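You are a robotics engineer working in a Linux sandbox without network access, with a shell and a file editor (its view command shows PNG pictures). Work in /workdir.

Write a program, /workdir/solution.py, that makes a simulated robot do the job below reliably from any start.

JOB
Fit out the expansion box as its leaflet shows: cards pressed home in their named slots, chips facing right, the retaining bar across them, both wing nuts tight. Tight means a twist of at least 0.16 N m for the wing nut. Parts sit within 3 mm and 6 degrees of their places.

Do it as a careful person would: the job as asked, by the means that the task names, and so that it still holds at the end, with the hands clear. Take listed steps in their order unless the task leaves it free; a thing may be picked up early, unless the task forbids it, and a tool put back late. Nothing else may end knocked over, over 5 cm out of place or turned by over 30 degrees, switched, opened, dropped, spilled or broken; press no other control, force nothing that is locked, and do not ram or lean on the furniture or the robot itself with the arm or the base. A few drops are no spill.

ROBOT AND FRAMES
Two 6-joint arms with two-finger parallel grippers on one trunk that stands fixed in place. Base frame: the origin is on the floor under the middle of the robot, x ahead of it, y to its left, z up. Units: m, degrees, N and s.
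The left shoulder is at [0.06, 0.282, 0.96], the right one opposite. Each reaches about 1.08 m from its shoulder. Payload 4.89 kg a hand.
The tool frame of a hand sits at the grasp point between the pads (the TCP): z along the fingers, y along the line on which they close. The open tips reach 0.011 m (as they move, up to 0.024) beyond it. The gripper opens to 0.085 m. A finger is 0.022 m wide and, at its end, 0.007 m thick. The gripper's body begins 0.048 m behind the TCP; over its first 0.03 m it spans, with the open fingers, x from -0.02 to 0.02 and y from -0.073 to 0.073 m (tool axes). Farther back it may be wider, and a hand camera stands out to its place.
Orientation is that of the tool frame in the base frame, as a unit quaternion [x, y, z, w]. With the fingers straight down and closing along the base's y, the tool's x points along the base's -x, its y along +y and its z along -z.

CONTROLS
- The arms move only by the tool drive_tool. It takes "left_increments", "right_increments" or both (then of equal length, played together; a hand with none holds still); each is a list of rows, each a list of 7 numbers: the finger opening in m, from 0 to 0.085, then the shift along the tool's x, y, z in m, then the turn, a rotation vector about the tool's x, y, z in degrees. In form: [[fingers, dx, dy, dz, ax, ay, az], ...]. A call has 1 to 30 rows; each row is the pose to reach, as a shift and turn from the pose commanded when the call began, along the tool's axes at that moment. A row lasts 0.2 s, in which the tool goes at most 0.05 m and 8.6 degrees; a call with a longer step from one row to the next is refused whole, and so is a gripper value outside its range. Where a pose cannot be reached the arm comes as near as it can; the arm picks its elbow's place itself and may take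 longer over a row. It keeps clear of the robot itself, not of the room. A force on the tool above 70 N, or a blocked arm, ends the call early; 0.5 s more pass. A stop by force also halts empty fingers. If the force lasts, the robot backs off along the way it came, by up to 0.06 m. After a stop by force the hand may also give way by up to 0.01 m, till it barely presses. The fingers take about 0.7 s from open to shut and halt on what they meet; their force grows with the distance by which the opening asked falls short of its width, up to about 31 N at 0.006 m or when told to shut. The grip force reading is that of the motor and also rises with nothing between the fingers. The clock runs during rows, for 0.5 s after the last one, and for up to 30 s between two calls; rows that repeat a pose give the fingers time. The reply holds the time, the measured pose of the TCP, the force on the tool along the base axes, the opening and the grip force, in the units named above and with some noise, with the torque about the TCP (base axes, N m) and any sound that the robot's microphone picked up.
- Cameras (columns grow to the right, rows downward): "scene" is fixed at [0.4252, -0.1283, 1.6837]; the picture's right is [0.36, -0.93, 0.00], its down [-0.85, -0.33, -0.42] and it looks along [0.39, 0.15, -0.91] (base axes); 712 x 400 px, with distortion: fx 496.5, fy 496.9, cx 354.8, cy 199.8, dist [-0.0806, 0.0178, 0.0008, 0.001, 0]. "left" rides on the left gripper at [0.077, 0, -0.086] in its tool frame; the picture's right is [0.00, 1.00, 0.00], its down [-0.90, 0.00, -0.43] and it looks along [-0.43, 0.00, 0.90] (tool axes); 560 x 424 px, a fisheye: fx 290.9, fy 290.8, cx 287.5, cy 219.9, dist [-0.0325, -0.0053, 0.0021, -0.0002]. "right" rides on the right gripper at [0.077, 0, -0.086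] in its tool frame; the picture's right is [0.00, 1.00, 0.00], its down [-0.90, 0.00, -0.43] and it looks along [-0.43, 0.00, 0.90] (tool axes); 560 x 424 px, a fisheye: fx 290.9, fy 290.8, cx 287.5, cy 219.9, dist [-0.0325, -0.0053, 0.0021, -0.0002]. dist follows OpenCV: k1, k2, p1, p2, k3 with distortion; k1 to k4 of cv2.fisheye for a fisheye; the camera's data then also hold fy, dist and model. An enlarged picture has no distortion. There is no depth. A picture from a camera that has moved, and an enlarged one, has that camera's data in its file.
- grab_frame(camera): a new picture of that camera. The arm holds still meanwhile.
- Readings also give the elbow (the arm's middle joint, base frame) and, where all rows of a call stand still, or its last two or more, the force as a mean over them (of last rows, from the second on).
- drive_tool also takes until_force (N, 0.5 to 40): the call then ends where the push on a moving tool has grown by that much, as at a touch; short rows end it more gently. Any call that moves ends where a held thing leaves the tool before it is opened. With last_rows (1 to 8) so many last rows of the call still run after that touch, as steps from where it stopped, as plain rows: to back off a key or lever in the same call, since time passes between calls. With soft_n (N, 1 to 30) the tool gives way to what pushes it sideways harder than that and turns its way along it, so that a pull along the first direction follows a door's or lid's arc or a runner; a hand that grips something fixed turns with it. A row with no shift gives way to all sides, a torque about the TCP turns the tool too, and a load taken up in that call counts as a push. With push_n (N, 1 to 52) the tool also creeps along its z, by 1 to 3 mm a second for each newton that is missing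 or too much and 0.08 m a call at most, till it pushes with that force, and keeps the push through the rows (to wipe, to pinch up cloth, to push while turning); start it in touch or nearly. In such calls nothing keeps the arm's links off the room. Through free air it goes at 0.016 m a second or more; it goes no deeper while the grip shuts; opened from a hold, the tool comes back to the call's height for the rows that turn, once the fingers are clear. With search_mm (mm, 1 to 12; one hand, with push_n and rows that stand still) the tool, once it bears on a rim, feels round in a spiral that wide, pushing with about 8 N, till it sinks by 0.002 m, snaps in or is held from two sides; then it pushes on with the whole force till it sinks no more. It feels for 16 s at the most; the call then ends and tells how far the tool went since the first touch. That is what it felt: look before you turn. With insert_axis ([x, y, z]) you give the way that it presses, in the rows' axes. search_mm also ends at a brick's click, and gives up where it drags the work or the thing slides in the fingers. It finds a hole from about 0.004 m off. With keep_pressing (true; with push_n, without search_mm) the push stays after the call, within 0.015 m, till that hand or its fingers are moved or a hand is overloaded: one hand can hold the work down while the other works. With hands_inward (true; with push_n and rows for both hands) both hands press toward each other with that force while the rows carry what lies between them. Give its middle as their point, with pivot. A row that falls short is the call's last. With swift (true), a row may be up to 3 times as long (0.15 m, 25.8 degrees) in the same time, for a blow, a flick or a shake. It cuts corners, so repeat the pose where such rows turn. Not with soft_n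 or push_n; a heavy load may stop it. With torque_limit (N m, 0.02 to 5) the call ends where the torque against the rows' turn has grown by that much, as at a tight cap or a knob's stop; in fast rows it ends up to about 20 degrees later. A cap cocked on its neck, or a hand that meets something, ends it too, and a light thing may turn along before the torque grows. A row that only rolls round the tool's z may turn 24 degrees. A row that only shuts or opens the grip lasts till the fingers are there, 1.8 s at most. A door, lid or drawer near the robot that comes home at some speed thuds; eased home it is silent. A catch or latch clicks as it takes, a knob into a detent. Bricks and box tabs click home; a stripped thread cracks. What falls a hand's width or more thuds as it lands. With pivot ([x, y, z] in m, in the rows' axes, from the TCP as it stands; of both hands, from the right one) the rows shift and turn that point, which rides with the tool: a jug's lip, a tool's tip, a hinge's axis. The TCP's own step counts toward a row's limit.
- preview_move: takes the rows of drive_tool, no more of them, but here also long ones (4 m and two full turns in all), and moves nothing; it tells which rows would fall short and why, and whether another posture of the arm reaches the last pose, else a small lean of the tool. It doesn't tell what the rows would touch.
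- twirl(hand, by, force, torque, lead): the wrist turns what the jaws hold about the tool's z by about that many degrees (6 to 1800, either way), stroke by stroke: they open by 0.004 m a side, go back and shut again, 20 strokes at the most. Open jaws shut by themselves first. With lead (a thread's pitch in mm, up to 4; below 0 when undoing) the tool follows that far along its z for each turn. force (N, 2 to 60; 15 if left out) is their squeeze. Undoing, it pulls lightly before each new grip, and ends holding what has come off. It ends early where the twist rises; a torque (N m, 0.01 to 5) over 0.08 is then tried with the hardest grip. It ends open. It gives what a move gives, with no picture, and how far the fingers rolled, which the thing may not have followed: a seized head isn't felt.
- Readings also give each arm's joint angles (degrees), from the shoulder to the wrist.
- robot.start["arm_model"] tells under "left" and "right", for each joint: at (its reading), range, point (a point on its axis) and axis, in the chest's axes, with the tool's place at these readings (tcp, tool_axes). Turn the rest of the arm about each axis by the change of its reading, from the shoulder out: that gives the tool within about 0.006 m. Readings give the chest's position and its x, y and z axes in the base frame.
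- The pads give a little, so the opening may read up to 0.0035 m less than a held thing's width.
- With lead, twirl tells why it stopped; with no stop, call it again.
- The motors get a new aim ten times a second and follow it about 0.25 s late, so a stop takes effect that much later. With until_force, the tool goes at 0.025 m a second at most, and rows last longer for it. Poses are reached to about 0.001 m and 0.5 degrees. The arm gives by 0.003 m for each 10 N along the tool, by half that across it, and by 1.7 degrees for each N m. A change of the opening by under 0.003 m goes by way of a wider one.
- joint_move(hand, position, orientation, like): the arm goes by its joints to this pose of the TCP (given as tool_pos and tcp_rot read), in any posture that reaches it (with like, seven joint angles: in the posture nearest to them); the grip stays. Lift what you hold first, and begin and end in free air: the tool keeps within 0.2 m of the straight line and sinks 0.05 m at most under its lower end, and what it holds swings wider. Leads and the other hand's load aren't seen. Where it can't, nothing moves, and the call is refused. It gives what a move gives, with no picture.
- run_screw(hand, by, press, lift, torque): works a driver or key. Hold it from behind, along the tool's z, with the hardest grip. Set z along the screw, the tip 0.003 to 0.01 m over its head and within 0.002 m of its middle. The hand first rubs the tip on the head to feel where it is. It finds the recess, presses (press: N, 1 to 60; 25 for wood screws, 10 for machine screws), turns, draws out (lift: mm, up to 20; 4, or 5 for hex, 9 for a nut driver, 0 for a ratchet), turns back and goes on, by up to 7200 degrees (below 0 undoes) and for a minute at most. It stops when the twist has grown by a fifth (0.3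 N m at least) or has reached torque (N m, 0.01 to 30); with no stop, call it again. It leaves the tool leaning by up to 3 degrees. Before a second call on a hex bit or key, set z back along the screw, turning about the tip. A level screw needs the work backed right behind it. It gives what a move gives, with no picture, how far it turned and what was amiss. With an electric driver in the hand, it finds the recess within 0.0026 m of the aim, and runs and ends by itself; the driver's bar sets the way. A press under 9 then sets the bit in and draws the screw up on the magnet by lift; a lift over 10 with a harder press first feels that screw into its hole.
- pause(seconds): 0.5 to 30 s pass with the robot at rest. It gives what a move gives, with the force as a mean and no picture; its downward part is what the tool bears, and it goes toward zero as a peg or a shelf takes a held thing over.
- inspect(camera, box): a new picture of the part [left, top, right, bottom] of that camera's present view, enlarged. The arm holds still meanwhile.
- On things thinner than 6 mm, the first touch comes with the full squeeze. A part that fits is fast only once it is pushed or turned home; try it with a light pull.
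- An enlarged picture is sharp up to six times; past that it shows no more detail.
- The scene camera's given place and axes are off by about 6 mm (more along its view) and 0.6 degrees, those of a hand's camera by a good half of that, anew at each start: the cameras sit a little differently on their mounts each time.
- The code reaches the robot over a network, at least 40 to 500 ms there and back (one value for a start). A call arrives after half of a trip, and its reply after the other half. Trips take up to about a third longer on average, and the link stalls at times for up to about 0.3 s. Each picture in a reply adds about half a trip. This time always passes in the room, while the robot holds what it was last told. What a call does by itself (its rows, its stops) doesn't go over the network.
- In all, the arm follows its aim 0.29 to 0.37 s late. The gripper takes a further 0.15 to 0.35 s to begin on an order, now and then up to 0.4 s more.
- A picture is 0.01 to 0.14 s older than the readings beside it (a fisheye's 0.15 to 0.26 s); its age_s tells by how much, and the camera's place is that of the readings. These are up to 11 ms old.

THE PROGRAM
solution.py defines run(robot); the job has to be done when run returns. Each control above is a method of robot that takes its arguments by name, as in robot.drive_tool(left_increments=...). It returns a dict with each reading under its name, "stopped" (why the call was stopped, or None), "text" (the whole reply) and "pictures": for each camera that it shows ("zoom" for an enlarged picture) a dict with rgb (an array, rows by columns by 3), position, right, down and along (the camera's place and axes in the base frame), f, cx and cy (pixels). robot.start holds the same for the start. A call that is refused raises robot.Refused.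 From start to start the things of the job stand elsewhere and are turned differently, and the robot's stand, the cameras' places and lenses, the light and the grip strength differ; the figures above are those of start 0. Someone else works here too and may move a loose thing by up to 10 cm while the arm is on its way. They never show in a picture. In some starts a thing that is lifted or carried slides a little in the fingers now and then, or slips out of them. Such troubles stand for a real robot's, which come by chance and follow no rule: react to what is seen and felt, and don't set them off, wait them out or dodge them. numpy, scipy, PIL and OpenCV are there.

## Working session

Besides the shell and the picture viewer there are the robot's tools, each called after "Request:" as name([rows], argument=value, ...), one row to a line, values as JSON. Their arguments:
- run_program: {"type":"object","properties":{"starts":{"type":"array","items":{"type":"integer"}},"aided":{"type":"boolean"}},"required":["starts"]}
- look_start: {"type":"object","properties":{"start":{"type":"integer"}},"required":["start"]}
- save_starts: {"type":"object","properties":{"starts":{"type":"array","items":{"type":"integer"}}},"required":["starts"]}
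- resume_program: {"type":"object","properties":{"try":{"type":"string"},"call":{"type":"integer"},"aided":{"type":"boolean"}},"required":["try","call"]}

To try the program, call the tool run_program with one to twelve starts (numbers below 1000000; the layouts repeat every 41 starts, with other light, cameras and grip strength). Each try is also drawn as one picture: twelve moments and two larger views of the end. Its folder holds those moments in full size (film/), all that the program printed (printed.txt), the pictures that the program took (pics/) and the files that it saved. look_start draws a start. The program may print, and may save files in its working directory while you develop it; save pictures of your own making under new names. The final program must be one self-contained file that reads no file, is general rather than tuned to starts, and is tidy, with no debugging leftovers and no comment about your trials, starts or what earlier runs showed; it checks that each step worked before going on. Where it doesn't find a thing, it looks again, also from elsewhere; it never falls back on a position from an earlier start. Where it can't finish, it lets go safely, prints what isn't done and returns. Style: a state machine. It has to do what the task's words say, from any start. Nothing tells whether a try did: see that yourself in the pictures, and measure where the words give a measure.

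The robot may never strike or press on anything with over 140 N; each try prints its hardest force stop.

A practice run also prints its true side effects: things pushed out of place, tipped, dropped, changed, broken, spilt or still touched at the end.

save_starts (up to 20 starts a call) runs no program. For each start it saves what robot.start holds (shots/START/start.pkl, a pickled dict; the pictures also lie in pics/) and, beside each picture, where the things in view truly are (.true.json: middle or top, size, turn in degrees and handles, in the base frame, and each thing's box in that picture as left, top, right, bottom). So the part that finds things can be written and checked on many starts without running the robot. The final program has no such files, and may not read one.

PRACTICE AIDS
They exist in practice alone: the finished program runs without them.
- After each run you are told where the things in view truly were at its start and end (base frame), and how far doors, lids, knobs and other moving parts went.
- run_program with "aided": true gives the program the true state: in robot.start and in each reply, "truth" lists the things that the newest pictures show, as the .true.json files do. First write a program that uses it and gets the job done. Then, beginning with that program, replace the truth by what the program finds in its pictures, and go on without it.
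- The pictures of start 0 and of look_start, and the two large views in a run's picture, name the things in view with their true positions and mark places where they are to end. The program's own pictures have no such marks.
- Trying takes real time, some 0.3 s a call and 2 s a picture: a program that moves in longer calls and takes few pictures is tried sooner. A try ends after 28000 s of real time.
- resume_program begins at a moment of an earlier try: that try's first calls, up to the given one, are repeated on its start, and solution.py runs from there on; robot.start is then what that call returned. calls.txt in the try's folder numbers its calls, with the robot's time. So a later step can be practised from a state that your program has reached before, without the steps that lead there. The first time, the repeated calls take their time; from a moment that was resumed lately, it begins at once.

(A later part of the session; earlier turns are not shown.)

Request:
run_program(starts=[2,3,7,8,10,11,13,15], aided=true)

```text
start 2: the program ran to its end; ended at 279 s after 167 calls; force stops 0; side effects: none; picture: runs/029_start2/film.png
truly, at the start (base frame, m): expansion box middle [0.767, 0.0, 0.8], turned -85.0 degrees; retaining bar middle [0.719, 0.186, 0.759], turned 17.0 degrees; memory card middle [0.783, -0.309, 0.788], turned -100.0 degrees; video card middle [0.802, -0.201, 0.788], turned 80.0 degrees; sound card middle [0.777, -0.345, 0.788], turned -100.0 degrees; disk card middle [0.796, -0.239, 0.788], turned -100.0 degrees; printer card middle [0.79, -0.272, 0.788], turned 80.0 degrees; wing nut middle [0.776, 0.292, 0.748], turned 145.0 degrees; wing nut middle [0.82, 0.418, 0.748], turned 149.0 degrees; bar rest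 middle [0.719, 0.186, 0.747], turned -73.0 degrees; card holder middle [0.79, -0.273, 0.752], turned -100.0 degrees; microswitch middle [0.533, -0.64, 0.745], turned 70.0 degrees; expansion box leaflet middle [0.931, 0.0, 0.889], turned -90.0 degrees
truly, at the end (base frame, m): expansion box middle [0.767, 0.0, 0.8], turned -85.0 degrees; retaining bar middle [0.719, 0.186, 0.759], turned 17.0 degrees; memory card middle [0.777, 0.0, 0.814], turned -85.0 degrees; video card middle [0.716, -0.175, 0.746], turned 176.0 degrees; sound card middle [0.777, -0.345, 0.788], turned -100.0 degrees; disk card middle [0.793, -0.239, 0.788], turned -100.0 degrees; printer card middle [0.79, -0.272, 0.788], turned 80.0 degrees; wing nut middle [0.776, 0.292, 0.748], turned 145.0 degrees; wing nut middle [0.82, 0.418, 0.748], turned 149.0 degrees; folded club t-shirt middle [0.482, 0.638, 0.771], turned -89.0 degrees; folded club t-shirt middle [0.485, 0.642, 0.75], turned -91.0 degrees; microswitch middle [0.533, -0.64, 0.745], turned 70.0 degrees
7 troubles; left: ['video card', 'sound card', 'disk card', 'printer card', 'retaining bar', 'left wing nut', 'right wing nut'] [279.4, 167] 38 views 213s real

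start 3: the program ran to its end; ended at 256 s after 176 calls; force stops 0; side effects: none; picture: runs/029_start3/film.png
truly, at the start (base frame, m): expansion box middle [0.799, -0.015, 0.8], turned -97.0 degrees; retaining bar middle [0.776, 0.179, 0.759], turned 4.0 degrees; memory card middle [0.801, -0.34, 0.788], turned -86.0 degrees; video card middle [0.793, -0.23, 0.788], turned 94.0 degrees; sound card middle [0.803, -0.376, 0.788], turned -86.0 degrees; disk card middle [0.795, -0.268, 0.788], turned -86.0 degrees; printer card middle [0.798, -0.302, 0.788], turned 94.0 degrees; wing nut middle [0.782, 0.342, 0.748], turned 32.0 degrees; wing nut middle [0.979, 0.222, 0.748], turned 35.0 degrees; bar rest middle [0.776, 0.179, 0.747], turned -86.0 degrees; card holder middle [0.798, -0.303, 0.752], turned -86.0 degrees; expansion box leaflet middle [0.968, -0.065, 0.889], turned -90.0 degrees; microswitch middle [0.583, -0.69, 0.745], turned 70.0 degrees
truly, at the end (base frame, m): expansion box middle [0.799, -0.015, 0.8], turned -97.0 degrees; retaining bar middle [0.776, 0.179, 0.759], turned 4.0 degrees; memory card middle [0.887, -0.3, 0.744], turned 4.0 degrees; video card middle [0.793, -0.233, 0.788], turned 94.0 degrees; sound card middle [0.803, -0.376, 0.788], turned -86.0 degrees; disk card middle [0.795, -0.268, 0.788], turned -86.0 degrees; printer card middle [0.798, -0.301, 0.788], turned 94.0 degrees; wing nut middle [0.782, 0.342, 0.748], turned 32.0 degrees; wing nut middle [0.979, 0.222, 0.748], turned 35.0 degrees; folded club t-shirt middle [0.532, 0.588, 0.771], turned -89.0 degrees; folded club t-shirt middle [0.535, 0.592, 0.75], turned -91.0 degrees
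7 troubles; left: ['video card', 'sound card', 'disk card', 'printer card', 'retaining bar', 'left wing nut', 'right wing nut'] [256.3, 176] 48 views 216s real

start 7: the program ran to its end; ended at 286 s after 175 calls; force stops 0; side effects: none; picture: runs/029_start7/film.png
truly, at the start (base frame, m): expansion box middle [0.738, 0.062, 0.8], turned 96.0 degrees; retaining bar middle [0.821, 0.283, 0.759], turned -1.0 degrees; memory card middle [0.716, -0.234, 0.788], turned -97.0 degrees; video card middle [0.729, -0.124, 0.788], turned 83.0 degrees; sound card middle [0.712, -0.27, 0.788], turned -97.0 degrees; disk card middle [0.725, -0.162, 0.788], turned -97.0 degrees; printer card middle [0.721, -0.196, 0.788], turned 83.0 degrees; wing nut middle [0.682, 0.333, 0.748], turned 1.0 degrees; wing nut middle [0.733, 0.38, 0.748], turned -31.0 degrees; card holder middle [0.721, -0.197, 0.752], turned -97.0 degrees; expansion box leaflet middle [0.903, 0.013, 0.889], turned -93.0 degrees; microswitch middle [0.533, -0.59, 0.745], turned 70.0 degrees; bar rest middle [0.821, 0.283, 0.747], turned -91.0 degrees
truly, at the end (base frame, m): expansion box middle [0.738, 0.062, 0.8], turned 96.0 degrees; retaining bar middle [0.821, 0.283, 0.759], turned -1.0 degrees; memory card middle [0.807, -0.068, 0.787], turned 95.0 degrees; video card middle [0.729, -0.124, 0.788], turned 83.0 degrees; sound card middle [0.712, -0.27, 0.788], turned -97.0 degrees; disk card middle [0.725, -0.162, 0.788], turned -97.0 degrees; printer card middle [0.721, -0.196, 0.788], turned 83.0 degrees; wing nut middle [0.682, 0.333, 0.748], turned 1.0 degrees; wing nut middle [0.733, 0.38, 0.748], turned -31.0 degrees; microswitch middle [0.533, -0.59, 0.745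], turned 70.0 degrees; folded club t-shirt middle [0.482, 0.688, 0.771], turned -89.0 degrees; microswitch middle [0.524, -0.659, 0.745], turned -165.0 degrees
7 troubles; left: ['video card', 'sound card', 'disk card', 'printer card', 'retaining bar', 'left wing nut', 'right wing nut'] [286.1, 175] 48 views 224s real

start 8: the program ran to its end; ended at 299 s after 166 calls; force stops 0; side effects: none; picture: runs/029_start8/film.png
truly, at the start (base frame, m): expansion box middle [0.748, -0.057, 0.8], turned -77.0 degrees; retaining bar middle [0.733, 0.121, 0.759], turned 4.0 degrees; memory card middle [0.717, -0.369, 0.788], turned -84.0 degrees; video card middle [0.707, -0.259, 0.788], turned 96.0 degrees; sound card middle [0.721, -0.405, 0.788], turned -84.0 degrees; disk card middle [0.71, -0.297, 0.788], turned -84.0 degrees; printer card middle [0.714, -0.331, 0.788], turned 96.0 degrees; wing nut middle [0.727, 0.289, 0.748], turned 142.0 degrees; wing nut middle [0.864, 0.361, 0.748], turned -99.0 degrees; card holder middle [0.714, -0.332, 0.752], turned -84.0 degrees; bar rest middle [0.733, 0.121, 0.747], turned -86.0 degrees; microswitch middle [0.533, -0.69, 0.745], turned 70.0 degrees; stick shaft middle [0.699, -0.755, 0.788], turned -90.0 degrees; gate plate middle [0.659, -0.755, 0.761], turned -90.0 degrees; parts rest middle [0.677, -0.755, 0.749], turned -90.0 degrees; microswitch middle [0.585, -0.751, 0.745], turned 10.0 degrees
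truly, at the end (base frame, m): expansion box middle [0.748, -0.057, 0.8], turned -77.0 degrees; retaining bar middle [0.733, 0.121, 0.759], turned 4.0 degrees; memory card middle [0.753, -0.05, 0.806], turned -77.0 degrees; video card middle [0.699, -0.224, 0.765], turned -84.0 degrees; sound card middle [0.721, -0.405, 0.788], turned -84.0 degrees; disk card middle [0.71, -0.298, 0.788], turned -84.0 degrees; printer card middle [0.714, -0.331, 0.788], turned 96.0 degrees; wing nut middle [0.727, 0.289, 0.748], turned 142.0 degrees; wing nut middle [0.864, 0.361, 0.748], turned -99.0 degrees; folded club t-shirt middle [0.482, 0.588, 0.771], turned -89.0 degrees; folded club t-shirt middle [0.485, 0.592, 0.75], turned -91.0 degrees; card holder middle [0.714, -0.332, 0.752], turned -84.0 degrees
8 troubles; left: ['video card', 'sound card', 'disk card', 'printer card', 'retaining bar', 'left wing nut', 'right wing nut'] [299.4, 166] 37 views 210s real

start 10: the program ran to its end; ended at 279 s after 173 calls; force stops 0; side effects: none; picture: runs/029_start10/film.png
truly, at the start (base frame, m): expansion box middle [0.826, 0.021, 0.8], turned 105.0 degrees; retaining bar middle [0.885, 0.228, 0.759], turned -1.0 degrees; memory card middle [0.898, -0.339, 0.788], turned -77.0 degrees; video card middle [0.874, -0.231, 0.788], turned 103.0 degrees; sound card middle [0.906, -0.374, 0.788], turned -77.0 degrees; disk card middle [0.882, -0.269, 0.788], turned -77.0 degrees; printer card middle [0.89, -0.301, 0.788], turned 103.0 degrees; wing nut middle [0.737, 0.302, 0.748], turned 90.0 degrees; wing nut middle [0.97, 0.328, 0.748], turned -79.0 degrees; bar rest middle [0.885, 0.228, 0.747], turned -91.0 degrees
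truly, at the end (base frame, m): expansion box middle [0.826, 0.021, 0.8], turned 105.0 degrees; retaining bar middle [0.885, 0.228, 0.759], turned -1.0 degrees; memory card middle [0.869, -0.148, 0.783], turned 4.0 degrees; video card middle [0.874, -0.232, 0.788], turned 103.0 degrees; sound card middle [0.906, -0.374, 0.788], turned -77.0 degrees; disk card middle [0.882, -0.269, 0.788], turned -77.0 degrees; printer card middle [0.89, -0.301, 0.788], turned 103.0 degrees; wing nut middle [0.737, 0.302, 0.748], turned 90.0 degrees; wing nut middle [0.97, 0.328, 0.748], turned -79.0 degrees; folded club t-shirt middle [0.582, 0.638, 0.771], turned -89.0 degrees; folded club t-shirt middle [0.585, 0.642, 0.75], turned -91.0 degrees
7 troubles; left: ['video card', 'sound card', 'disk card', 'printer card', 'retaining bar', 'left wing nut', 'right wing nut'] [279.2, 173] 46 views 217s real

start 11: the program ran to its end; ended at 707 s after 483 calls; force stops 0; side effects: xb sound was dropped, not set down; xb memory was dropped, not set down; xb bar was dropped, not set down; picture: runs/029_start11/film.png
truly, at the start (base frame, m): expansion box middle [0.789, 0.1, 0.8], turned -65.0 degrees; retaining bar middle [0.812, 0.352, 0.759], turned -10.0 degrees; memory card middle [0.792, -0.234, 0.788], turned -84.0 degrees; video card middle [0.781, -0.124, 0.788], turned 96.0 degrees; sound card middle [0.796, -0.27, 0.788], turned -84.0 degrees; disk card middle [0.785, -0.162, 0.788], turned -84.0 degrees; printer card middle [0.788, -0.196, 0.788], turned 96.0 degrees; wing nut middle [0.743, 0.432, 0.748], turned -69.0 degrees; wing nut middle [0.983, 0.366, 0.748], turned 23.0 degrees; card holder middle [0.789, -0.197, 0.752], turned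 -84.0 degrees
truly, at the end (base frame, m): expansion box middle [0.789, 0.1, 0.8], turned -65.0 degrees; retaining bar middle [0.811, 0.352, 0.759], turned -10.0 degrees; memory card middle [0.766, 0.169, 0.802], turned -65.0 degrees; video card middle [0.781, 0.135, 0.801], turned -65.0 degrees; sound card middle [0.797, 0.103, 0.801], turned -64.0 degrees; disk card middle [0.812, 0.071, 0.801], turned -65.0 degrees; printer card middle [0.829, 0.015, 0.809], turned -46.0 degrees; wing nut middle [0.743, 0.432, 0.748], turned -69.0 degrees; wing nut middle [0.983, 0.366, 0.748], turned 23.0 degrees; microswitch middle [0.583, -0.54, 0.745], turned 70.0 degrees; microswitch middle [0.574, -0.609, 0.745], turned -165.0 degrees; microswitch middle [0.635, -0.601, 0.745], turned 10.0 degrees
9 troubles; left: ['retaining bar', 'left wing nut', 'right wing nut'] [706.8, 483] 107 views 509s real

start 13: the program ran to its end; ended at 441 s after 294 calls; force stops 0; side effects: none; picture: runs/029_start13/film.png
truly, at the start (base frame, m): expansion box middle [0.453, 0.52, 0.8], turned -139.0 degrees; retaining bar middle [0.342, 0.609, 0.759], turned 49.0 degrees; memory card middle [0.661, 0.313, 0.788], turned -23.0 degrees; video card middle [0.559, 0.356, 0.788], turned 157.0 degrees; sound card middle [0.694, 0.3, 0.788], turned -23.0 degrees; disk card middle [0.595, 0.341, 0.788], turned -23.0 degrees; printer card middle [0.626, 0.328, 0.788], turned 157.0 degrees; wing nut middle [0.245, 0.713, 0.748], turned 132.0 degrees; wing nut middle [0.277, 0.759, 0.748], turned -171.0 degrees; bar rest middle [0.342, 0.609, 0.747], turned -41.0 degrees; expansion box leaflet middle [0.638, 0.616, 0.889], turned -47.0 degrees; microswitch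 middle [0.794, -0.111, 0.745], turned 115.0 degrees; card holder middle [0.627, 0.328, 0.752], turned -23.0 degrees; microswitch middle [0.836, -0.166, 0.745], turned -120.0 degrees; microswitch middle [0.874, -0.117, 0.745], turned 55.0 degrees
truly, at the end (base frame, m): expansion box middle [0.453, 0.52, 0.8], turned -139.0 degrees; retaining bar middle [0.342, 0.609, 0.759], turned 49.0 degrees; memory card middle [0.737, 0.409, 0.776], turned -114.0 degrees; video card middle [0.486, 0.537, 0.801], turned -139.0 degrees; sound card middle [0.582, 0.45, 0.755], turned -135.0 degrees; disk card middle [0.602, 0.356, 0.791], turned -23.0 degrees; printer card middle [0.626, 0.328, 0.788], turned 157.0 degrees; wing nut middle [0.245, 0.713, 0.748], turned 132.0 degrees; wing nut middle [0.277, 0.759, 0.748], turned -171.0 degrees
9 troubles; left: ['disk card', 'printer card', 'retaining bar', 'left wing nut', 'right wing nut'] [441.2, 294] 78 views 331s real

start 15: the program ran to its end; ended at 219 s after 149 calls; force stops 0; side effects: none; picture: runs/029_start15/film.png
truly, at the start (base frame, m): expansion box middle [0.476, -0.495, 0.8], turned -42.0 degrees; retaining bar middle [0.582, -0.377, 0.759], turned -75.0 degrees; memory card middle [0.273, -0.639, 0.788], turned -130.0 degrees; video card middle [0.345, -0.555, 0.788], turned 50.0 degrees; sound card middle [0.25, -0.667, 0.788], turned -130.0 degrees; disk card middle [0.32, -0.584, 0.788], turned -130.0 degrees; printer card middle [0.298, -0.61, 0.788], turned 50.0 degrees; wing nut middle [0.703, -0.282, 0.748], turned -88.0 degrees; wing nut middle [0.812, -0.325, 0.748], turned 119.0 degrees; stick shaft middle [-0.075, -0.993, 0.788], turned -135.0 degrees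; gate plate middle [-0.103, -0.964, 0.761], turned -135.0 degrees; parts rest middle [-0.091, -0.977, 0.749], turned -135.0 degrees; card holder middle [0.297, -0.611, 0.752], turned -130.0 degrees; folded club t-shirt middle [0.721, 0.11, 0.771], turned -134.0 degrees
truly, at the end (base frame, m): expansion box middle [0.476, -0.495, 0.8], turned -42.0 degrees; retaining bar middle [0.582, -0.377, 0.759], turned -75.0 degrees; memory card middle [0.198, -0.595, 0.79], turned 33.0 degrees; video card middle [0.345, -0.555, 0.788], turned 50.0 degrees; sound card middle [0.25, -0.667, 0.788], turned -130.0 degrees; disk card middle [0.32, -0.584, 0.788], turned -130.0 degrees; printer card middle [0.299, -0.61, 0.788], turned 50.0 degrees; wing nut middle [0.703, -0.282, 0.748], turned -88.0 degrees; wing nut middle [0.812, -0.325, 0.748], turned 119.0 degrees
7 troubles; left: ['video card', 'sound card', 'disk card', 'printer card', 'retaining bar', 'left wing nut', 'right wing nut'] [219.4, 149] 41 views 180s real
```

```bash
cd /workdir/runs; for d in 029_*; do echo == $d; grep -E "TROUBLE|LYING|in place|Error" $d/dev.txt | cut -c1-170 | sed "s/'size': \[[^]]*\], //; s/'name': //"; done
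```

```text
== 029_start10
130s c76 TROUBLE carry DROPPED on purpose
200s c117 LYING 31 {'memory card', 'centre': [0.869, -0.148, 0.783], 'yaw': 4.0, 'tilt': 180, 'foot_top_z': [0.74, 0.826]}
216s c130 TROUBLE find_part the memory card is not to be found
226s c138 TROUBLE pick no hand can grasp the video card
237s c146 TROUBLE pick no hand can grasp the video card
248s c154 TROUBLE pick no hand can grasp the video card
259s c162 TROUBLE pick no hand can grasp the video card
271s c170 TROUBLE pick no hand can grasp the video card
== 029_start11
118s c73 TROUBLE carry DROPPED on purpose
134s c84 the memory card is in place
202s c124 the video card is in place
239s c147 TROUBLE carry DROPPED on purpose
311s c207 the sound card is in place
373s c256 the disk card is in place
406s c277 TROUBLE carry DROPPED on purpose
453s c304 LYING 72 {'printer card', 'centre': [0.828, 0.016, 0.809], 'yaw': -45.0, 'tilt': 31, 'foot_top_z': [0.744, 0.874]}
466s c316 TROUBLE find_part the printer card is not to be found
504s c341 TROUBLE carry DROPPED on purpose
577s c391 TROUBLE lower_bar the retaining bar missed a stud
610s c421 TROUBLE lower_bar the retaining bar missed a stud
636s c444 TROUBLE lower_bar the retaining bar missed a stud
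665s c470 TROUBLE lower_bar the retaining bar missed a stud
== 029_start13
89s c56 TROUBLE carry DROPPED on purpose
161s c104 LYING 29 {'memory card', 'centre': [0.737, 0.409, 0.776], 'yaw': -114.0, 'tilt': 137, 'foot_top_z': [0.74, 0.811]}
175s c116 TROUBLE find_part the memory card is not to be found
239s c160 the video card is in place
274s c183 TROUBLE carry DROPPED on purpose
344s c231 LYING 61 {'sound card', 'centre': [0.582, 0.45, 0.755], 'yaw': -135.0, 'tilt': 90, 'foot_top_z': [0.736, 0.774]}
357s c243 TROUBLE find_part the sound card is not to be found
367s c251 TROUBLE pick no hand can grasp the disk card
380s c259 TROUBLE pick no hand can grasp the disk card
400s c270 TROUBLE pick the disk card is not where it was
412s c279 TROUBLE pick no hand can grasp the disk card
432s c290 TROUBLE pick the disk card is not where it was
== 029_start15
89s c55 TROUBLE carry DROPPED on purpose
150s c94 LYING 26 {'memory card', 'centre': [0.198, -0.595, 0.79], 'yaw': 33.0, 'tilt': 146, 'foot_top_z': [0.727, 0.854]}
163s c106 TROUBLE find_part the memory card is not to be found
172s c114 TROUBLE pick no hand can grasp the video card
182s c122 TROUBLE pick no hand can grasp the video card
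192s c130 TROUBLE pick no hand can grasp the video card
202s c138 TROUBLE pick no hand can grasp the video card
212s c146 TROUBLE pick no hand can grasp the video card
== 029_start2
114s c70 TROUBLE carry DROPPED on purpose
168s c104 LYING 29 {'memory card', 'centre': [0.777, 0.0, 0.814], 'yaw': -85.0, 'tilt': 27, 'foot_top_z': [0.751, 0.878]}
181s c116 TROUBLE find_part the memory card is not to be found
234s c148 TROUBLE take_back the right hand does not reach the slot of the video card
237s c150 TROUBLE take_back the right hand does not reach the slot of the video card
240s c152 TROUBLE take_back the right hand does not reach the slot of the video card
243s c154 TROUBLE take_back the right hand does not reach the slot of the video card
246s c156 TROUBLE take_back the right hand does not reach the slot of the video card
== 029_start3
115s c75 TROUBLE carry DROPPED on purpose
186s c121 LYING 33 {'memory card', 'centre': [0.887, -0.3, 0.744], 'yaw': 4.0, 'tilt': 86, 'foot_top_z': [0.735, 0.753]}
200s c133 TROUBLE find_part the memory card is not to be found
208s c141 TROUBLE pick no hand can grasp the video card
218s c149 TROUBLE pick no hand can grasp the video card
228s c157 TROUBLE pick no hand can grasp the video card
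239s c165 TROUBLE pick no hand can grasp the video card
249s c173 TROUBLE pick no hand can grasp the video card
== 029_start7
122s c74 TROUBLE carry DROPPED on purpose
201s c119 LYING 33 {'memory card', 'centre': [0.807, -0.068, 0.787], 'yaw': 95.0, 'tilt': 110, 'foot_top_z': [0.734, 0.84]}
215s c131 TROUBLE find_part the memory card is not to be found
229s c140 TROUBLE pick no hand can grasp the video card
242s c148 TROUBLE pick no hand can grasp the video card
254s c156 TROUBLE pick no hand can grasp the video card
266s c164 TROUBLE pick no hand can grasp the video card
277s c172 TROUBLE pick no hand can grasp the video card
== 029_start8
112s c70 TROUBLE carry DROPPED on purpose
162s c100 LYING 28 {'memory card', 'centre': [0.753, -0.05, 0.806], 'yaw': -77.0, 'tilt': 41, 'foot_top_z': [0.745, 0.867]}
175s c112 TROUBLE find_part the memory card is not to be found
227s c140 TROUBLE take_back the right hand does not reach the slot of the video card
229s c142 TROUBLE take_back the right hand does not reach the slot of the video card
232s c144 TROUBLE take_back the right hand does not reach the slot of the video card
235s c146 TROUBLE take_back the right hand does not reach the slot of the video card
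237s c148 TROUBLE take_back the right hand does not reach the slot of the video card
264s c155 TROUBLE give_up the left arm: a move fell short
```

```bash
cd /workdir/dev && ls -la . src && cat build.sh && wc -l src/*
```

```text
.:
total 288
drwxr-xr-x 4 agent agent  4096 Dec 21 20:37 .
drwxr-xr-x 9 agent agent  4096 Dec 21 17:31 ..
-rwxr-xr-x 1 agent agent   354 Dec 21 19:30 build.sh
-rw-r--r-- 1 agent agent  6938 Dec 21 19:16 cal.pkl
-rw-r--r-- 1 agent agent   672 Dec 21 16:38 cal0.pkl
-rw-r--r-- 1 agent agent   785 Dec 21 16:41 cal1.pkl
-rw-r--r-- 1 agent agent 40850 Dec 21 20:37 chips.pkl
-rw-r--r-- 1 agent agent   790 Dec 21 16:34 e1.py
-rw-r--r-- 1 agent agent  2273 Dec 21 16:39 e2.py
-rw-r--r-- 1 agent agent  1791 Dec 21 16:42 e3.py
-rw-r--r-- 1 agent agent  1483 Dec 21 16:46 e4.py
-rw-r--r-- 1 agent agent  3417 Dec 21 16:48 e5.py
-rw-r--r-- 1 agent agent   619 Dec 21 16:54 e6.py
-rw-r--r-- 1 agent agent   698 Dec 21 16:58 e7.py
-rw-r--r-- 1 agent agent   956 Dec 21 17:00 e8.py
-rw-r--r-- 1 agent agent  1274 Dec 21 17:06 e9.py
-rw-r--r-- 1 agent agent   539 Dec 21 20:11 ed.py
-rw-r--r-- 1 agent agent   288 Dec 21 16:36 g1.py
-rw-r--r-- 1 agent agent  2626 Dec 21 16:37 g2.py
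-rw-r--r-- 1 agent agent  1307 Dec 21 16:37 g3.py
-rw-r--r-- 1 agent agent   755 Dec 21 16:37 g4.py
-rw-r--r-- 1 agent agent   386 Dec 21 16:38 g5.py
-rw-r--r-- 1 agent agent   856 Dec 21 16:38 g6.py
-rw-r--r-- 1 agent agent  2845 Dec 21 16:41 g7.py
-rw-r--r-- 1 agent agent  1117 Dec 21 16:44 g8.py
-rw-r--r-- 1 agent agent  5581 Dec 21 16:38 geo.py
-rw-r--r-- 1 agent agent   539 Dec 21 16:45 lay.py
-rw-r--r-- 1 agent agent  2139 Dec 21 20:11 off.py
drwxr-xr-x 3 agent agent  4096 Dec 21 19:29 old
-rw-r--r-- 1 agent agent   968 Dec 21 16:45 r1.py
-rw-r--r-- 1 agent agent   524 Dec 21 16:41 show.py
-rw-r--r-- 1 agent agent   655 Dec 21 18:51 show2.py
-rw-r--r-- 1 agent agent  2375 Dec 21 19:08 shp.py
drwxr-xr-x 2 agent agent  4096 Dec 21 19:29 src
-rw-r--r-- 1 agent agent   539 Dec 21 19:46 sv.py
-rw-r--r-- 1 agent agent   606 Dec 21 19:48 t1.py
-rw-r--r-- 1 agent agent  1232 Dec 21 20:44 t2.py
-rw-r--r-- 1 agent agent  1479 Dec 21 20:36 t3.py
-rw-r--r-- 1 agent agent   496 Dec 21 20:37 t4.py
-rw-r--r-- 1 agent agent   522 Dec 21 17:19 t_ik.py
-rw-r--r-- 1 agent agent  1910 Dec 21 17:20 t_plan.py
-rw-r--r-- 1 agent agent   944 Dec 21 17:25 t_plan2.py
-rw-r--r-- 1 agent agent  1565 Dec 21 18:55 v1.py
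-rw-r--r-- 1 agent agent  1061 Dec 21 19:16 v10.py
-rw-r--r-- 1 agent agent  1764 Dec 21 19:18 v11.py
-rw-r--r-- 1 agent agent  1877 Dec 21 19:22 v12.py
-rw-r--r-- 1 agent agent   657 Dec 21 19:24 v13.py
-rw-r--r-- 1 agent agent  1056 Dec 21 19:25 v14.py
-rw-r--r-- 1 agent agent  1525 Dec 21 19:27 v15.py
-rw-r--r-- 1 agent agent   754 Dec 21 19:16 v2.py
-rw-r--r-- 1 agent agent   382 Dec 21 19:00 v3.py
-rw-r--r-- 1 agent agent   420 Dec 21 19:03 v4.py
-rw-r--r-- 1 agent agent   612 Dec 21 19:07 v5.py
-rw-r--r-- 1 agent agent   845 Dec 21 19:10 v6.py
-rw-r--r-- 1 agent agent   665 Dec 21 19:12 v7.py
-rw-r--r-- 1 agent agent   838 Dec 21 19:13 v8.py
-rw-r--r-- 1 agent agent   515 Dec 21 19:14 v9.py
-rw-r--r-- 1 agent agent  5296 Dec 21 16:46 x_lib.py
-rw-r--r-- 1 agent agent  6016 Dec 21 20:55 z_dev.py

src:
total 100
drwxr-xr-x 2 agent agent  4096 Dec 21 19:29 .
drwxr-xr-x 4 agent agent  4096 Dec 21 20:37 ..
-rw-r--r-- 1 agent agent  5698 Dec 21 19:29 a_head.py
-rw-r--r-- 1 agent agent  3447 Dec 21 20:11 b_robot.py
-rw-r--r-- 1 agent agent  7921 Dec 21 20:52 c_parts.py
-rw-r--r-- 1 agent agent  6328 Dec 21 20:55 d_arm.py
-rw-r--r-- 1 agent agent 13055 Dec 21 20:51 e_vision.py
-rw-r--r-- 1 agent agent  7450 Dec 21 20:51 f_find.py
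-rw-r--r-- 1 agent agent  5572 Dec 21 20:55 g_moves.py
-rw-r--r-- 1 agent agent  9778 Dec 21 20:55 h_looks.py
-rw-r--r-- 1 agent agent  3808 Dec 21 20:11 i_plans.py
-rw-r--r-- 1 agent agent 14647 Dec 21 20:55 j_job.py
#!/bin/bash
# build.sh            -> the final file;  build.sh dev ['extra line'] -> with the logging tail
cd /workdir/dev/src
if [ -n "$1" ]; then cat [a-p]_*.py ../z_dev.py > /workdir/solution.py; echo "$2" >> /workdir/solution.py; else cat [a-p]_*.py > /workdir/solution.py; fi
python3 -m py_compile /workdir/solution.py && wc -l /workdir/solution.py
  151 src/a_head.py
   72 src/b_robot.py
  154 src/c_parts.py
  136 src/d_arm.py
  255 src/e_vision.py
  132 src/f_find.py
  110 src/g_moves.py
  176 src/h_looks.py
   68 src/i_plans.py
  327 src/j_job.py
 1581 total
```

```bash
cd /workdir/dev && cat src/a_head.py src/b_robot.py src/c_parts.py
```

```text
"""Fits out the expansion box: five cards, the retaining bar, two wing nuts.

Poses are 4 x 4 matrices, in the base frame unless named otherwise; units are m, degrees and N.
A solid is a pair of corners (low, high) of a block in its owner's frame.
"""
import itertools
from dataclasses import dataclass, field, replace
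from functools import cached_property

import cv2
import numpy as np
from numpy.linalg import inv, norm
from scipy.spatial.transform import Rotation

UP = np.array([0.0, 0.0, 1.0])


# ---------------------------------------------------------------------------------------- poses

def pose(position=(0, 0, 0), turn=(0, 0, 0)):
    """A pose from a position and a rotation vector."""
    result = np.eye(4)
    result[:3, :3] = cv2.Rodrigues(np.radians(np.array(turn, float)))[0]
    result[:3, 3] = position
    return result


def level(position, yaw):
    return pose(position, UP * yaw)


def put(frame, points):
    """Points given in a frame, as that frame's parent sees them."""
    return np.asarray(points, float) @ frame[:3, :3].T + frame[:3, 3]


def shifted(frame, shift):
    return pose(shift) @ frame


def turned(frame, point, turn):
    """A pose turned about a point of the base frame."""
    return pose(point, turn) @ pose(-np.asarray(point)) @ frame


def turn_of(frame):
    return Rotation.from_matrix(frame[:3, :3]).as_rotvec(degrees=True)


def heading(vector):
    return np.degrees(np.arctan2(vector[1], vector[0]))


def direction(yaw):
    return np.array([np.cos(np.radians(yaw)), np.sin(np.radians(yaw)), 0.0])


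def between(first, last, share):
    """The pose so far along the straight way from one pose to another."""
    result = first @ pose(turn=share * turn_of(inv(first) @ last))
    result[:3, 3] += share * (last[:3, 3] - first[:3, 3])
    return result


def tool_pose(point, yaw, lean=0.0, depth=0.0):
    """The tool with its fingers down and its camera facing along yaw. A lean tips the fingers
    that way too. The point lies on the tool's axis, depth beyond the TCP."""
    return level(point, yaw) @ pose(turn=(0, 180 - lean, 0)) @ pose((0, 0, -depth))


# --------------------------------------------------------------------------------------- solids

def block(x, y, z):
    """A solid from three spans; a single number stands for a span of that much each way."""
    return np.array([(-s, s) if np.isscalar(s) else sorted(s) for s in (x, y, z)], float).T


def corners(solids):
    return np.array([c for solid in solids for c in itertools.product(*solid.T)])


def shell(solids, spacing=0.008):
    """Points spread over the faces of solids."""
    points = []
    for low, high in solids:
        steps = [np.linspace(a, b, int((b - a) / spacing) + 2) for a, b in zip(low, high)]
        grid = np.stack(np.meshgrid(*steps), -1).reshape(-1, 3)
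        points.append(grid[((grid == low) | (grid == high)).any(1)])
    return np.concatenate(points)


def distance(points, solids):
    """The least distance from points to solids; below 0 where one lies inside."""
    if not len(points):
        return np.inf
    solids = np.asarray(solids)
    out = np.maximum(solids[:, 0] - points[:, None], points[:, None] - solids[:, 1])
    return (norm(np.maximum(out, 0), axis=2) + np.minimum(out.max(2), 0)).min()


def hidden(eye, points, solids):
    """Which points have a solid between them and the eye."""
    solids = np.asarray(solids)
    rays = (points - eye)[:, None] + 1e-12
    a, b = (solids[:, 0] - eye) / rays, (solids[:, 1] - eye) / rays
    enter, leave = np.minimum(a, b).max(2), np.maximum(a, b).min(2)
    return ((enter < leave) & (enter > 0) & (enter < 1 - 0.0015 / norm(rays, axis=2))).any(1)


def rectangle(x, y):
    (x0, y0, _), (x1, y1, _) = block(x, y, 0)
    return [(x0, y0), (x1, y0), (x1, y1), (x0, y1)]


def circle(radius, x=0.0, count=16):
    """A counter-clockwise outline whose sides touch a circle."""
    reach = radius / np.cos(np.pi / count)
    return [(reach * direction(yaw))[:2] + (x, 0) for yaw in np.arange(count) * 360 / count]


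def prism(outline, top, bottom=None, spacing=0.004, frame=np.eye(4)):
    """Edge samples of an outline (counter-clockwise; clockwise for a hole) drawn out along z.
    A sample is four vectors: its place, its direction and the normals of the two faces that meet there."""
    def line(first, last, *faces):
        count = max(1, round(norm(last - first) / spacing))
        return [(first + (last - first) * (k + 0.5) / count, (last - first) / norm(last - first), *faces)
                for k in range(count)]

    points = np.c_[outline, np.zeros(len(outline))]
    sides = np.cross(np.roll(points, -1, 0) - points, UP)
    sides /= norm(sides, axis=1, keepdims=True)
    samples = []
    for first, last, side, earlier in zip(points, np.roll(points, -1, 0), sides, np.roll(sides, 1, 0)):
        samples += line(first + top * UP, last + top * UP, UP, UP if bottom is None else side)
        if bottom is not None:
            samples += line(first + bottom * UP, last + bottom * UP, -UP, side)
            if top - bottom > spacing and side @ earlier < 0.5:
                samples += line(first + bottom * UP, first + top * UP, side, earlier)
    samples = np.array(samples) @ frame[:3, :3].T
    samples[:, 0] += frame[:3, 3]
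    return samples


def stressed(edges, axis, weight):
    """Edge samples in which those that run along an axis count so many times."""
    return np.repeat(edges, np.where(np.abs(edges[:, 1, axis]) > 0.9, weight, 1), axis=0)


def patch(colour, xs, ys, z):
    """Spots of a colour on a grid. A spot is two vectors: its place and its colour."""
    return np.array([((x, y, z), colour) for x in xs for y in ys], float)


# ------------------------------------------------------------------------------------ the robot

SIDES = {"left": 1, "right": -1}
SHOULDER = np.array([0.06, -0.42, 0.96])     # on the right arm's first axis; the left mirrors it
UPPER_ARM, FOREARM = 0.425, 0.392
WRIST_ASIDE, WRIST_AHEAD, WRIST_TO_TCP = 0.134, 0.1, 0.242
LINK_RADIUS = 0.055
ROLL_RANGE = 172.0
CAMERA_MOUNT = pose((0.077, 0, -0.087), (0, -25.5, 0)) @ pose(turn=(0, 0, 90))
WIDE_OPEN = 0.085


@dataclass
class Posture:
    slack: float            # reach left over; below 0 the pose is out of reach
    folded: bool            # the elbow is bent too far, or leans back toward the trunk
    locked: bool            # the wrist is nearly straight
    swing: float            # heading of the arm's plane
    roll: float             # the last joint, counted about the tool's z
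    links: np.ndarray       # points along the wrist and the forearm


def posture(side, tool):
    """How an arm stands for a pose of its tool, elbow up."""
    mirror = np.array([1.0, -side, 1.0])
    x, z = tool[:3, 0] * mirror, tool[:3, 2] * mirror
    wrist = tool[:3, 3] * mirror - WRIST_TO_TCP * z - SHOULDER
    radius = max(norm(wrist[:2]), WRIST_ASIDE)
    swing = heading(wrist) - np.degrees(np.arcsin(WRIST_ASIDE / radius))
    ahead, aside = direction(swing), direction(swing + 90)
    link = np.cross(z, aside)
    straightness = norm(link)
    link /= straightness
    bend = wrist - WRIST_AHEAD * link
    end = bend - WRIST_ASIDE * aside
    span = norm(end)
    lift = np.arctan2(end[2], end @ ahead) + np.arccos(np.clip(
        (span ** 2 + UPPER_ARM ** 2 - FOREARM ** 2) / (2 * span * UPPER_ARM), -1, 1))
    elbow = UPPER_ARM * (np.cos(lift) * ahead + np.sin(lift) * UP)
    links = np.vstack([np.linspace(wrist + 0.06 * z, wrist, 2), np.linspace(wrist, bend, 3)[1:],
                       np.linspace(bend, end, 3)[1:], np.linspace(end, elbow, 7)[1:]])
    roll = np.degrees(np.arctan2(np.cross(x, link) @ z, -x @ link))
    return Posture(UPPER_ARM + FOREARM - span, span < 0.25 or lift > np.radians(122), straightness < 0.4,
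                   -side * swing, -side * roll, (links + SHOULDER) * mirror)


def tip_depth(opening):
    """How far the finger tips reach beyond the TCP."""
    return np.interp(opening, (0.025, 0.04, 0.055, 0.07, 0.085), (0.024, 0.0232, 0.021, 0.017, 0.011))


def hand_solids(opening):
    half, tip, knuckles = opening / 2, tip_depth(opening), min(0.065 + 0.11 * opening, 0.073)
    solids = [block(0.039, 0.039, (-0.16, -0.075)), block(0.02, knuckles, (-0.08, -0.048)),
              block((0.03, 0.1), 0.024, (-0.118, -0.082)), block((-0.052, 0), 0.03, (-0.125, -0.083))]
    for sign in (1, -1):
        solids += [block(0.011, (sign * half, sign * (half + 0.007)), (tip - 0.038, tip)),
                   block(0.0115, (sign * half, sign * (half + 0.0135)), (tip - 0.04, tip - 0.005)),
                   block(0.0195, (sign * half, sign * min(half + 0.046, 0.073)), (-0.05, tip - 0.042))]
    return np.array(solids)


def clearance(side, tool, opening, points):
    """The least distance from the hand, the wrist and the forearm to any of the points."""
    if not len(points):
        return np.inf
    local = put(inv(tool), points)
    links = posture(side, tool).links
    return min(distance(local[norm(local, axis=1) < 0.25], hand_solids(opening)),
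               np.sqrt(((points[:, None] - links) ** 2).sum(2).min()) - LINK_RADIUS)


# ------------------------------------------------------------------------------------ the parts
# Box: origin on the table under the tub's middle, slots along x, labels on the -y side.
# Card: origin on top of the handle, chips toward +x. Bar: origin on its top, length along x.
# Nut: origin under the hub, wings along x.

TABLE_HEIGHT = 0.74          # a first guess; it is measured on the box
# Colours are shares of red, green and blue, less a third each, with the box's cream as white.
COLOURS = {"memory": (-0.115, 0.125, -0.01), "video": (-0.145, -0.04, 0.185), "sound": (0.24, -0.12, -0.12),
           "disk": (0.15, 0.065, -0.215), "printer": (-0.03, -0.13, 0.16)}    # in the order of slots and steps
GREEN, STEEL, WOOD = COLOURS["memory"], (-0.022, -0.002, 0.024), (0.07, 0.007, -0.077)
SLOT_X = {name: 0.036 * (index - 2) for index, name in enumerate(COLOURS)}
POST_X = (-0.104, 0.104)
MAIN_BOARD, RIM, GUIDE_TOP, STUD_TOP = 0.0117, 0.062, 0.066, 0.119
LABEL_Y = (-0.07854, -0.06466)
CARD_HOME, CARD_IN_HOLDER, CARD_HEIGHT, BOARD_HEIGHT = 0.104, 0.091, 0.086, 0.077
BAR_HOME, BAR_ON_REST, BAR_THICKNESS = 0.113, 0.023, 0.008
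HUB_HEIGHT, HUB_WIDTH, WING_HEIGHT, WING_SPAN = 0.009, 0.013, 0.017, 0.033

BOX_SOLIDS = np.array(
    [block(0.115, (-0.08, -0.06), (0, RIM)), block(0.115, (0.06, 0.0628), (0, RIM))]
    + [block((s * 0.112, s * 0.115), 0.06, (0, RIM)) for s in (1, -1)]
    + [block((x - r, x + r), r, (0, top)) for x in POST_X
       for r, top in ((0.0055, 0.103), (0.003, STUD_TOP))]
    + [block((x - 0.005, x + 0.005), (s * 0.051, s * 0.06), (0, GUIDE_TOP))
       for x in SLOT_X.values() for s in (1, -1)])
CARD_SOLIDS = np.array([block(0.006, 0.027, (-0.016, 0)), block(0.0008, 0.055, (-BOARD_HEIGHT, -0.008)),
                        block(0.0008, (-0.038, 0.018), (-CARD_HEIGHT, -BOARD_HEIGHT))])
BAR_SOLIDS = np.array([block(0.114, 0.01, (-BAR_THICKNESS, 0))])
NUT_SOLIDS = np.array([block(0.0045, 0.0045, (0, HUB_HEIGHT))]
                      + [block((s * 0.009, s * 0.015), 0.0015, (0.006, 0.015)) for s in (1, -1)])
HOLDER_SOLIDS = np.array([block(0.03, 0.045, (-CARD_IN_HOLDER, -0.067))])    # the stretch around one card
REST_SOLIDS = np.array([block(0.08, 0.025, (-BAR_ON_REST, -0.018))]
                       + [block((s * 0.062, s * 0.078), 0.025, (-0.018, -BAR_THICKNESS)) for s in (1, -1)])


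@dataclass(eq=False)
class Model:
    """What a camera is to see of a thing."""
    solids: np.ndarray
    edges: np.ndarray
    spots: np.ndarray
    trust: float            # the share of its edges that a true fit bears out


BOX = Model(
    BOX_SOLIDS,
    np.concatenate([prism(rectangle((x - 0.01644, x + 0.01644), LABEL_Y), RIM) for x in SLOT_X.values()]
                   + [stressed(prism(outline, z, spacing=0.006), 1, 2) for outline, z in (
                       (rectangle(0.1149, (-0.08, 0.0628)), RIM), (rectangle(0.112, 0.06), RIM),
                       (rectangle(0.0921, 0.0361), MAIN_BOARD))]),
    np.concatenate([patch(0.7 * np.array(COLOURS[name]), x + np.linspace(-0.013, 0.013, 3), (-0.076, -0.067), RIM)
                    for name, x in SLOT_X.items()]
                   + [patch(GREEN, (-0.054, -0.018, 0.018, 0.054), (-0.015, 0.015), MAIN_BOARD)]),
    0.45)

CARD_EDGES = stressed(np.concatenate([prism(rectangle(0.0058, 0.0267), -0.0003, -0.0155),
                                      prism(rectangle(0.0008, 0.0551), -0.008, -BOARD_HEIGHT)]), 0, 5)
BAR_MODEL = Model(
    BAR_SOLIDS,
    np.concatenate([stressed(prism(rectangle(0.114, 0.01), 0, -0.0077, 0.005), 1, 2)]
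                   + [prism(circle(0.00385, x)[::-1], 0) for x in POST_X]),
    patch(STEEL, np.linspace(-0.094, 0.094, 9), (-0.006, 0.006), 0), 0.74)
WING = [(0.0063, 0.0018), (0.012, 0.004), (0.0165, 0.01), (0.0165, 0.015), (0.014, 0.017), (0.01, 0.016),
        (0.0053, 0.0087)]
NUT_MODEL = Model(
    NUT_SOLIDS,
    np.concatenate([prism(circle(0.00575), HUB_HEIGHT), prism(circle(0.00306), HUB_HEIGHT), prism(circle(0.007), 0)]
                   + [prism(WING, 0.0016, -0.0016, 0.0015, level((0, 0, 0), yaw) @ pose(turn=(90, 0, 0))) for yaw in (0, 180)]),
    np.zeros((0, 2, 3)), 0.65)


def card_model(colour):
    return Model(CARD_SOLIDS, CARD_EDGES, np.concatenate(
        [patch(colour, (-0.0045, 0.0045), np.linspace(-0.024, 0.024, 7), 0),
         patch(colour, (0,), (-0.05, -0.04, 0.04, 0.05), -0.008)]), 0.66)


LEANS = (0, 5, -5, 10, -10, 15, -15, 20, -20, 25, -25, 30, -30)


@dataclass(eq=False)
class Grasp:
    tool: np.ndarray        # the tool's pose in the part's frame
    width: float            # of the part between the pads
    opening: float          # of the fingers as they come and go
    cost: float


def tip_grasp(point, yaw, lean, width, opening, cost=0.0):
    """A grasp that sets the finger tips at a point; with a lean, their lower corners."""
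    across = np.clip(lean / 15, -1, 1) * 0.008
    tool = tool_pose(point, yaw, lean, tip_depth(width)) @ pose((-across, 0, 0))
    return Grasp(tool, width, opening, cost + abs(lean) / 40)


CARD_GRASPS = [Grasp(tool_pose((0, 0, -0.008), yaw, lean, depth), 0.012, 0.022, cost + abs(lean) / 40)
               for depth, cost in ((0.004, 0), (0.01, 0.2), (0.016, 0.5)) for yaw in (90, -90) for lean in LEANS]
BAR_GRASPS = [tip_grasp((x, 0, z), yaw, lean, 0.02, 0.036, cost + abs(x) * 5)
              for z, reach, cost in ((-0.013, 0.047, 0), (-0.006, 0.075, 0.7)) for x in np.linspace(-reach, reach, 5)
              for yaw in (0, 180) for lean in LEANS]
NUT_GRASPS = [tip_grasp((0, 0, 0.002), yaw, lean, width, width + 0.013, cost)
              for yaws, width, cost in (((90, -90), WING_SPAN, 0), ((0, 180), HUB_WIDTH, 0.3))
              for yaw in yaws for lean in LEANS + (35, -35)]


@dataclass(eq=False)
class Shape:
    """What all parts of a kind share."""
    solids: np.ndarray
    grasps: list
    rest: float             # height of the origin over the table where the part is laid out
    stand: np.ndarray       # solids of what it is laid out on
    lift: float             # how far it must rise there to be free
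    entry: float            # how far over its place it first meets the box
    release: float          # how far over its place it is let go
    play: tuple             # how far it may shift and turn in the fingers
    turns: tuple            # the yaws in which it fits its place
    sweep: tuple = (0,)     # yaws that it passes through while it is set in

    @property
    def middle(self):
        return corners(self.solids).min(0) / 2 + corners(self.solids).max(0) / 2


CARD = Shape(CARD_SOLIDS, CARD_GRASPS, CARD_IN_HOLDER, HOLDER_SOLIDS, 0.092, GUIDE_TOP + BOARD_HEIGHT - CARD_HOME,
             0, (0.0015, 0.004, 0.016, 5, 1, 1), (0,))
BAR = Shape(BAR_SOLIDS, BAR_GRASPS, BAR_ON_REST, REST_SOLIDS, 0.03, STUD_TOP + BAR_THICKNESS - BAR_HOME,
            0.006, (0.004, 0.0015, 0.012, 1.5, 6, 1), (0, 180))
NUT = Shape(NUT_SOLIDS, NUT_GRASPS, 0, (), 0.03, STUD_TOP - BAR_HOME,
            STUD_TOP - BAR_HOME, (0.0015, 0.003, 0.01, 10, 3, 3), tuple(range(0, 360, 15)), (0, -45, -90))


@dataclass(eq=False)
class Part:
    name: str
    shape: Shape
    seat: np.ndarray            # its place, in the box's frame
    model: Model
    origin: np.ndarray = None   # where it was first seen
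    pose: np.ndarray = None     # where it was last seen
    failed: list = field(default_factory=list)      # grasps that did not work
    misses: int = 0             # tries to set it in that did not work
    seated: bool = False
    done: bool = False


def parts_in_order():
    return ([Part(f"{name} card", CARD, pose((SLOT_X[name], 0, CARD_HOME)), card_model(colour))
             for name, colour in COLOURS.items()]
            + [Part("retaining bar", BAR, pose((0, 0, BAR_HOME)), BAR_MODEL)]
            + [Part(f"{side} wing nut", NUT, pose((x, 0, BAR_HOME)), NUT_MODEL)
               for side, x in zip(("left", "right"), POST_X)])
```

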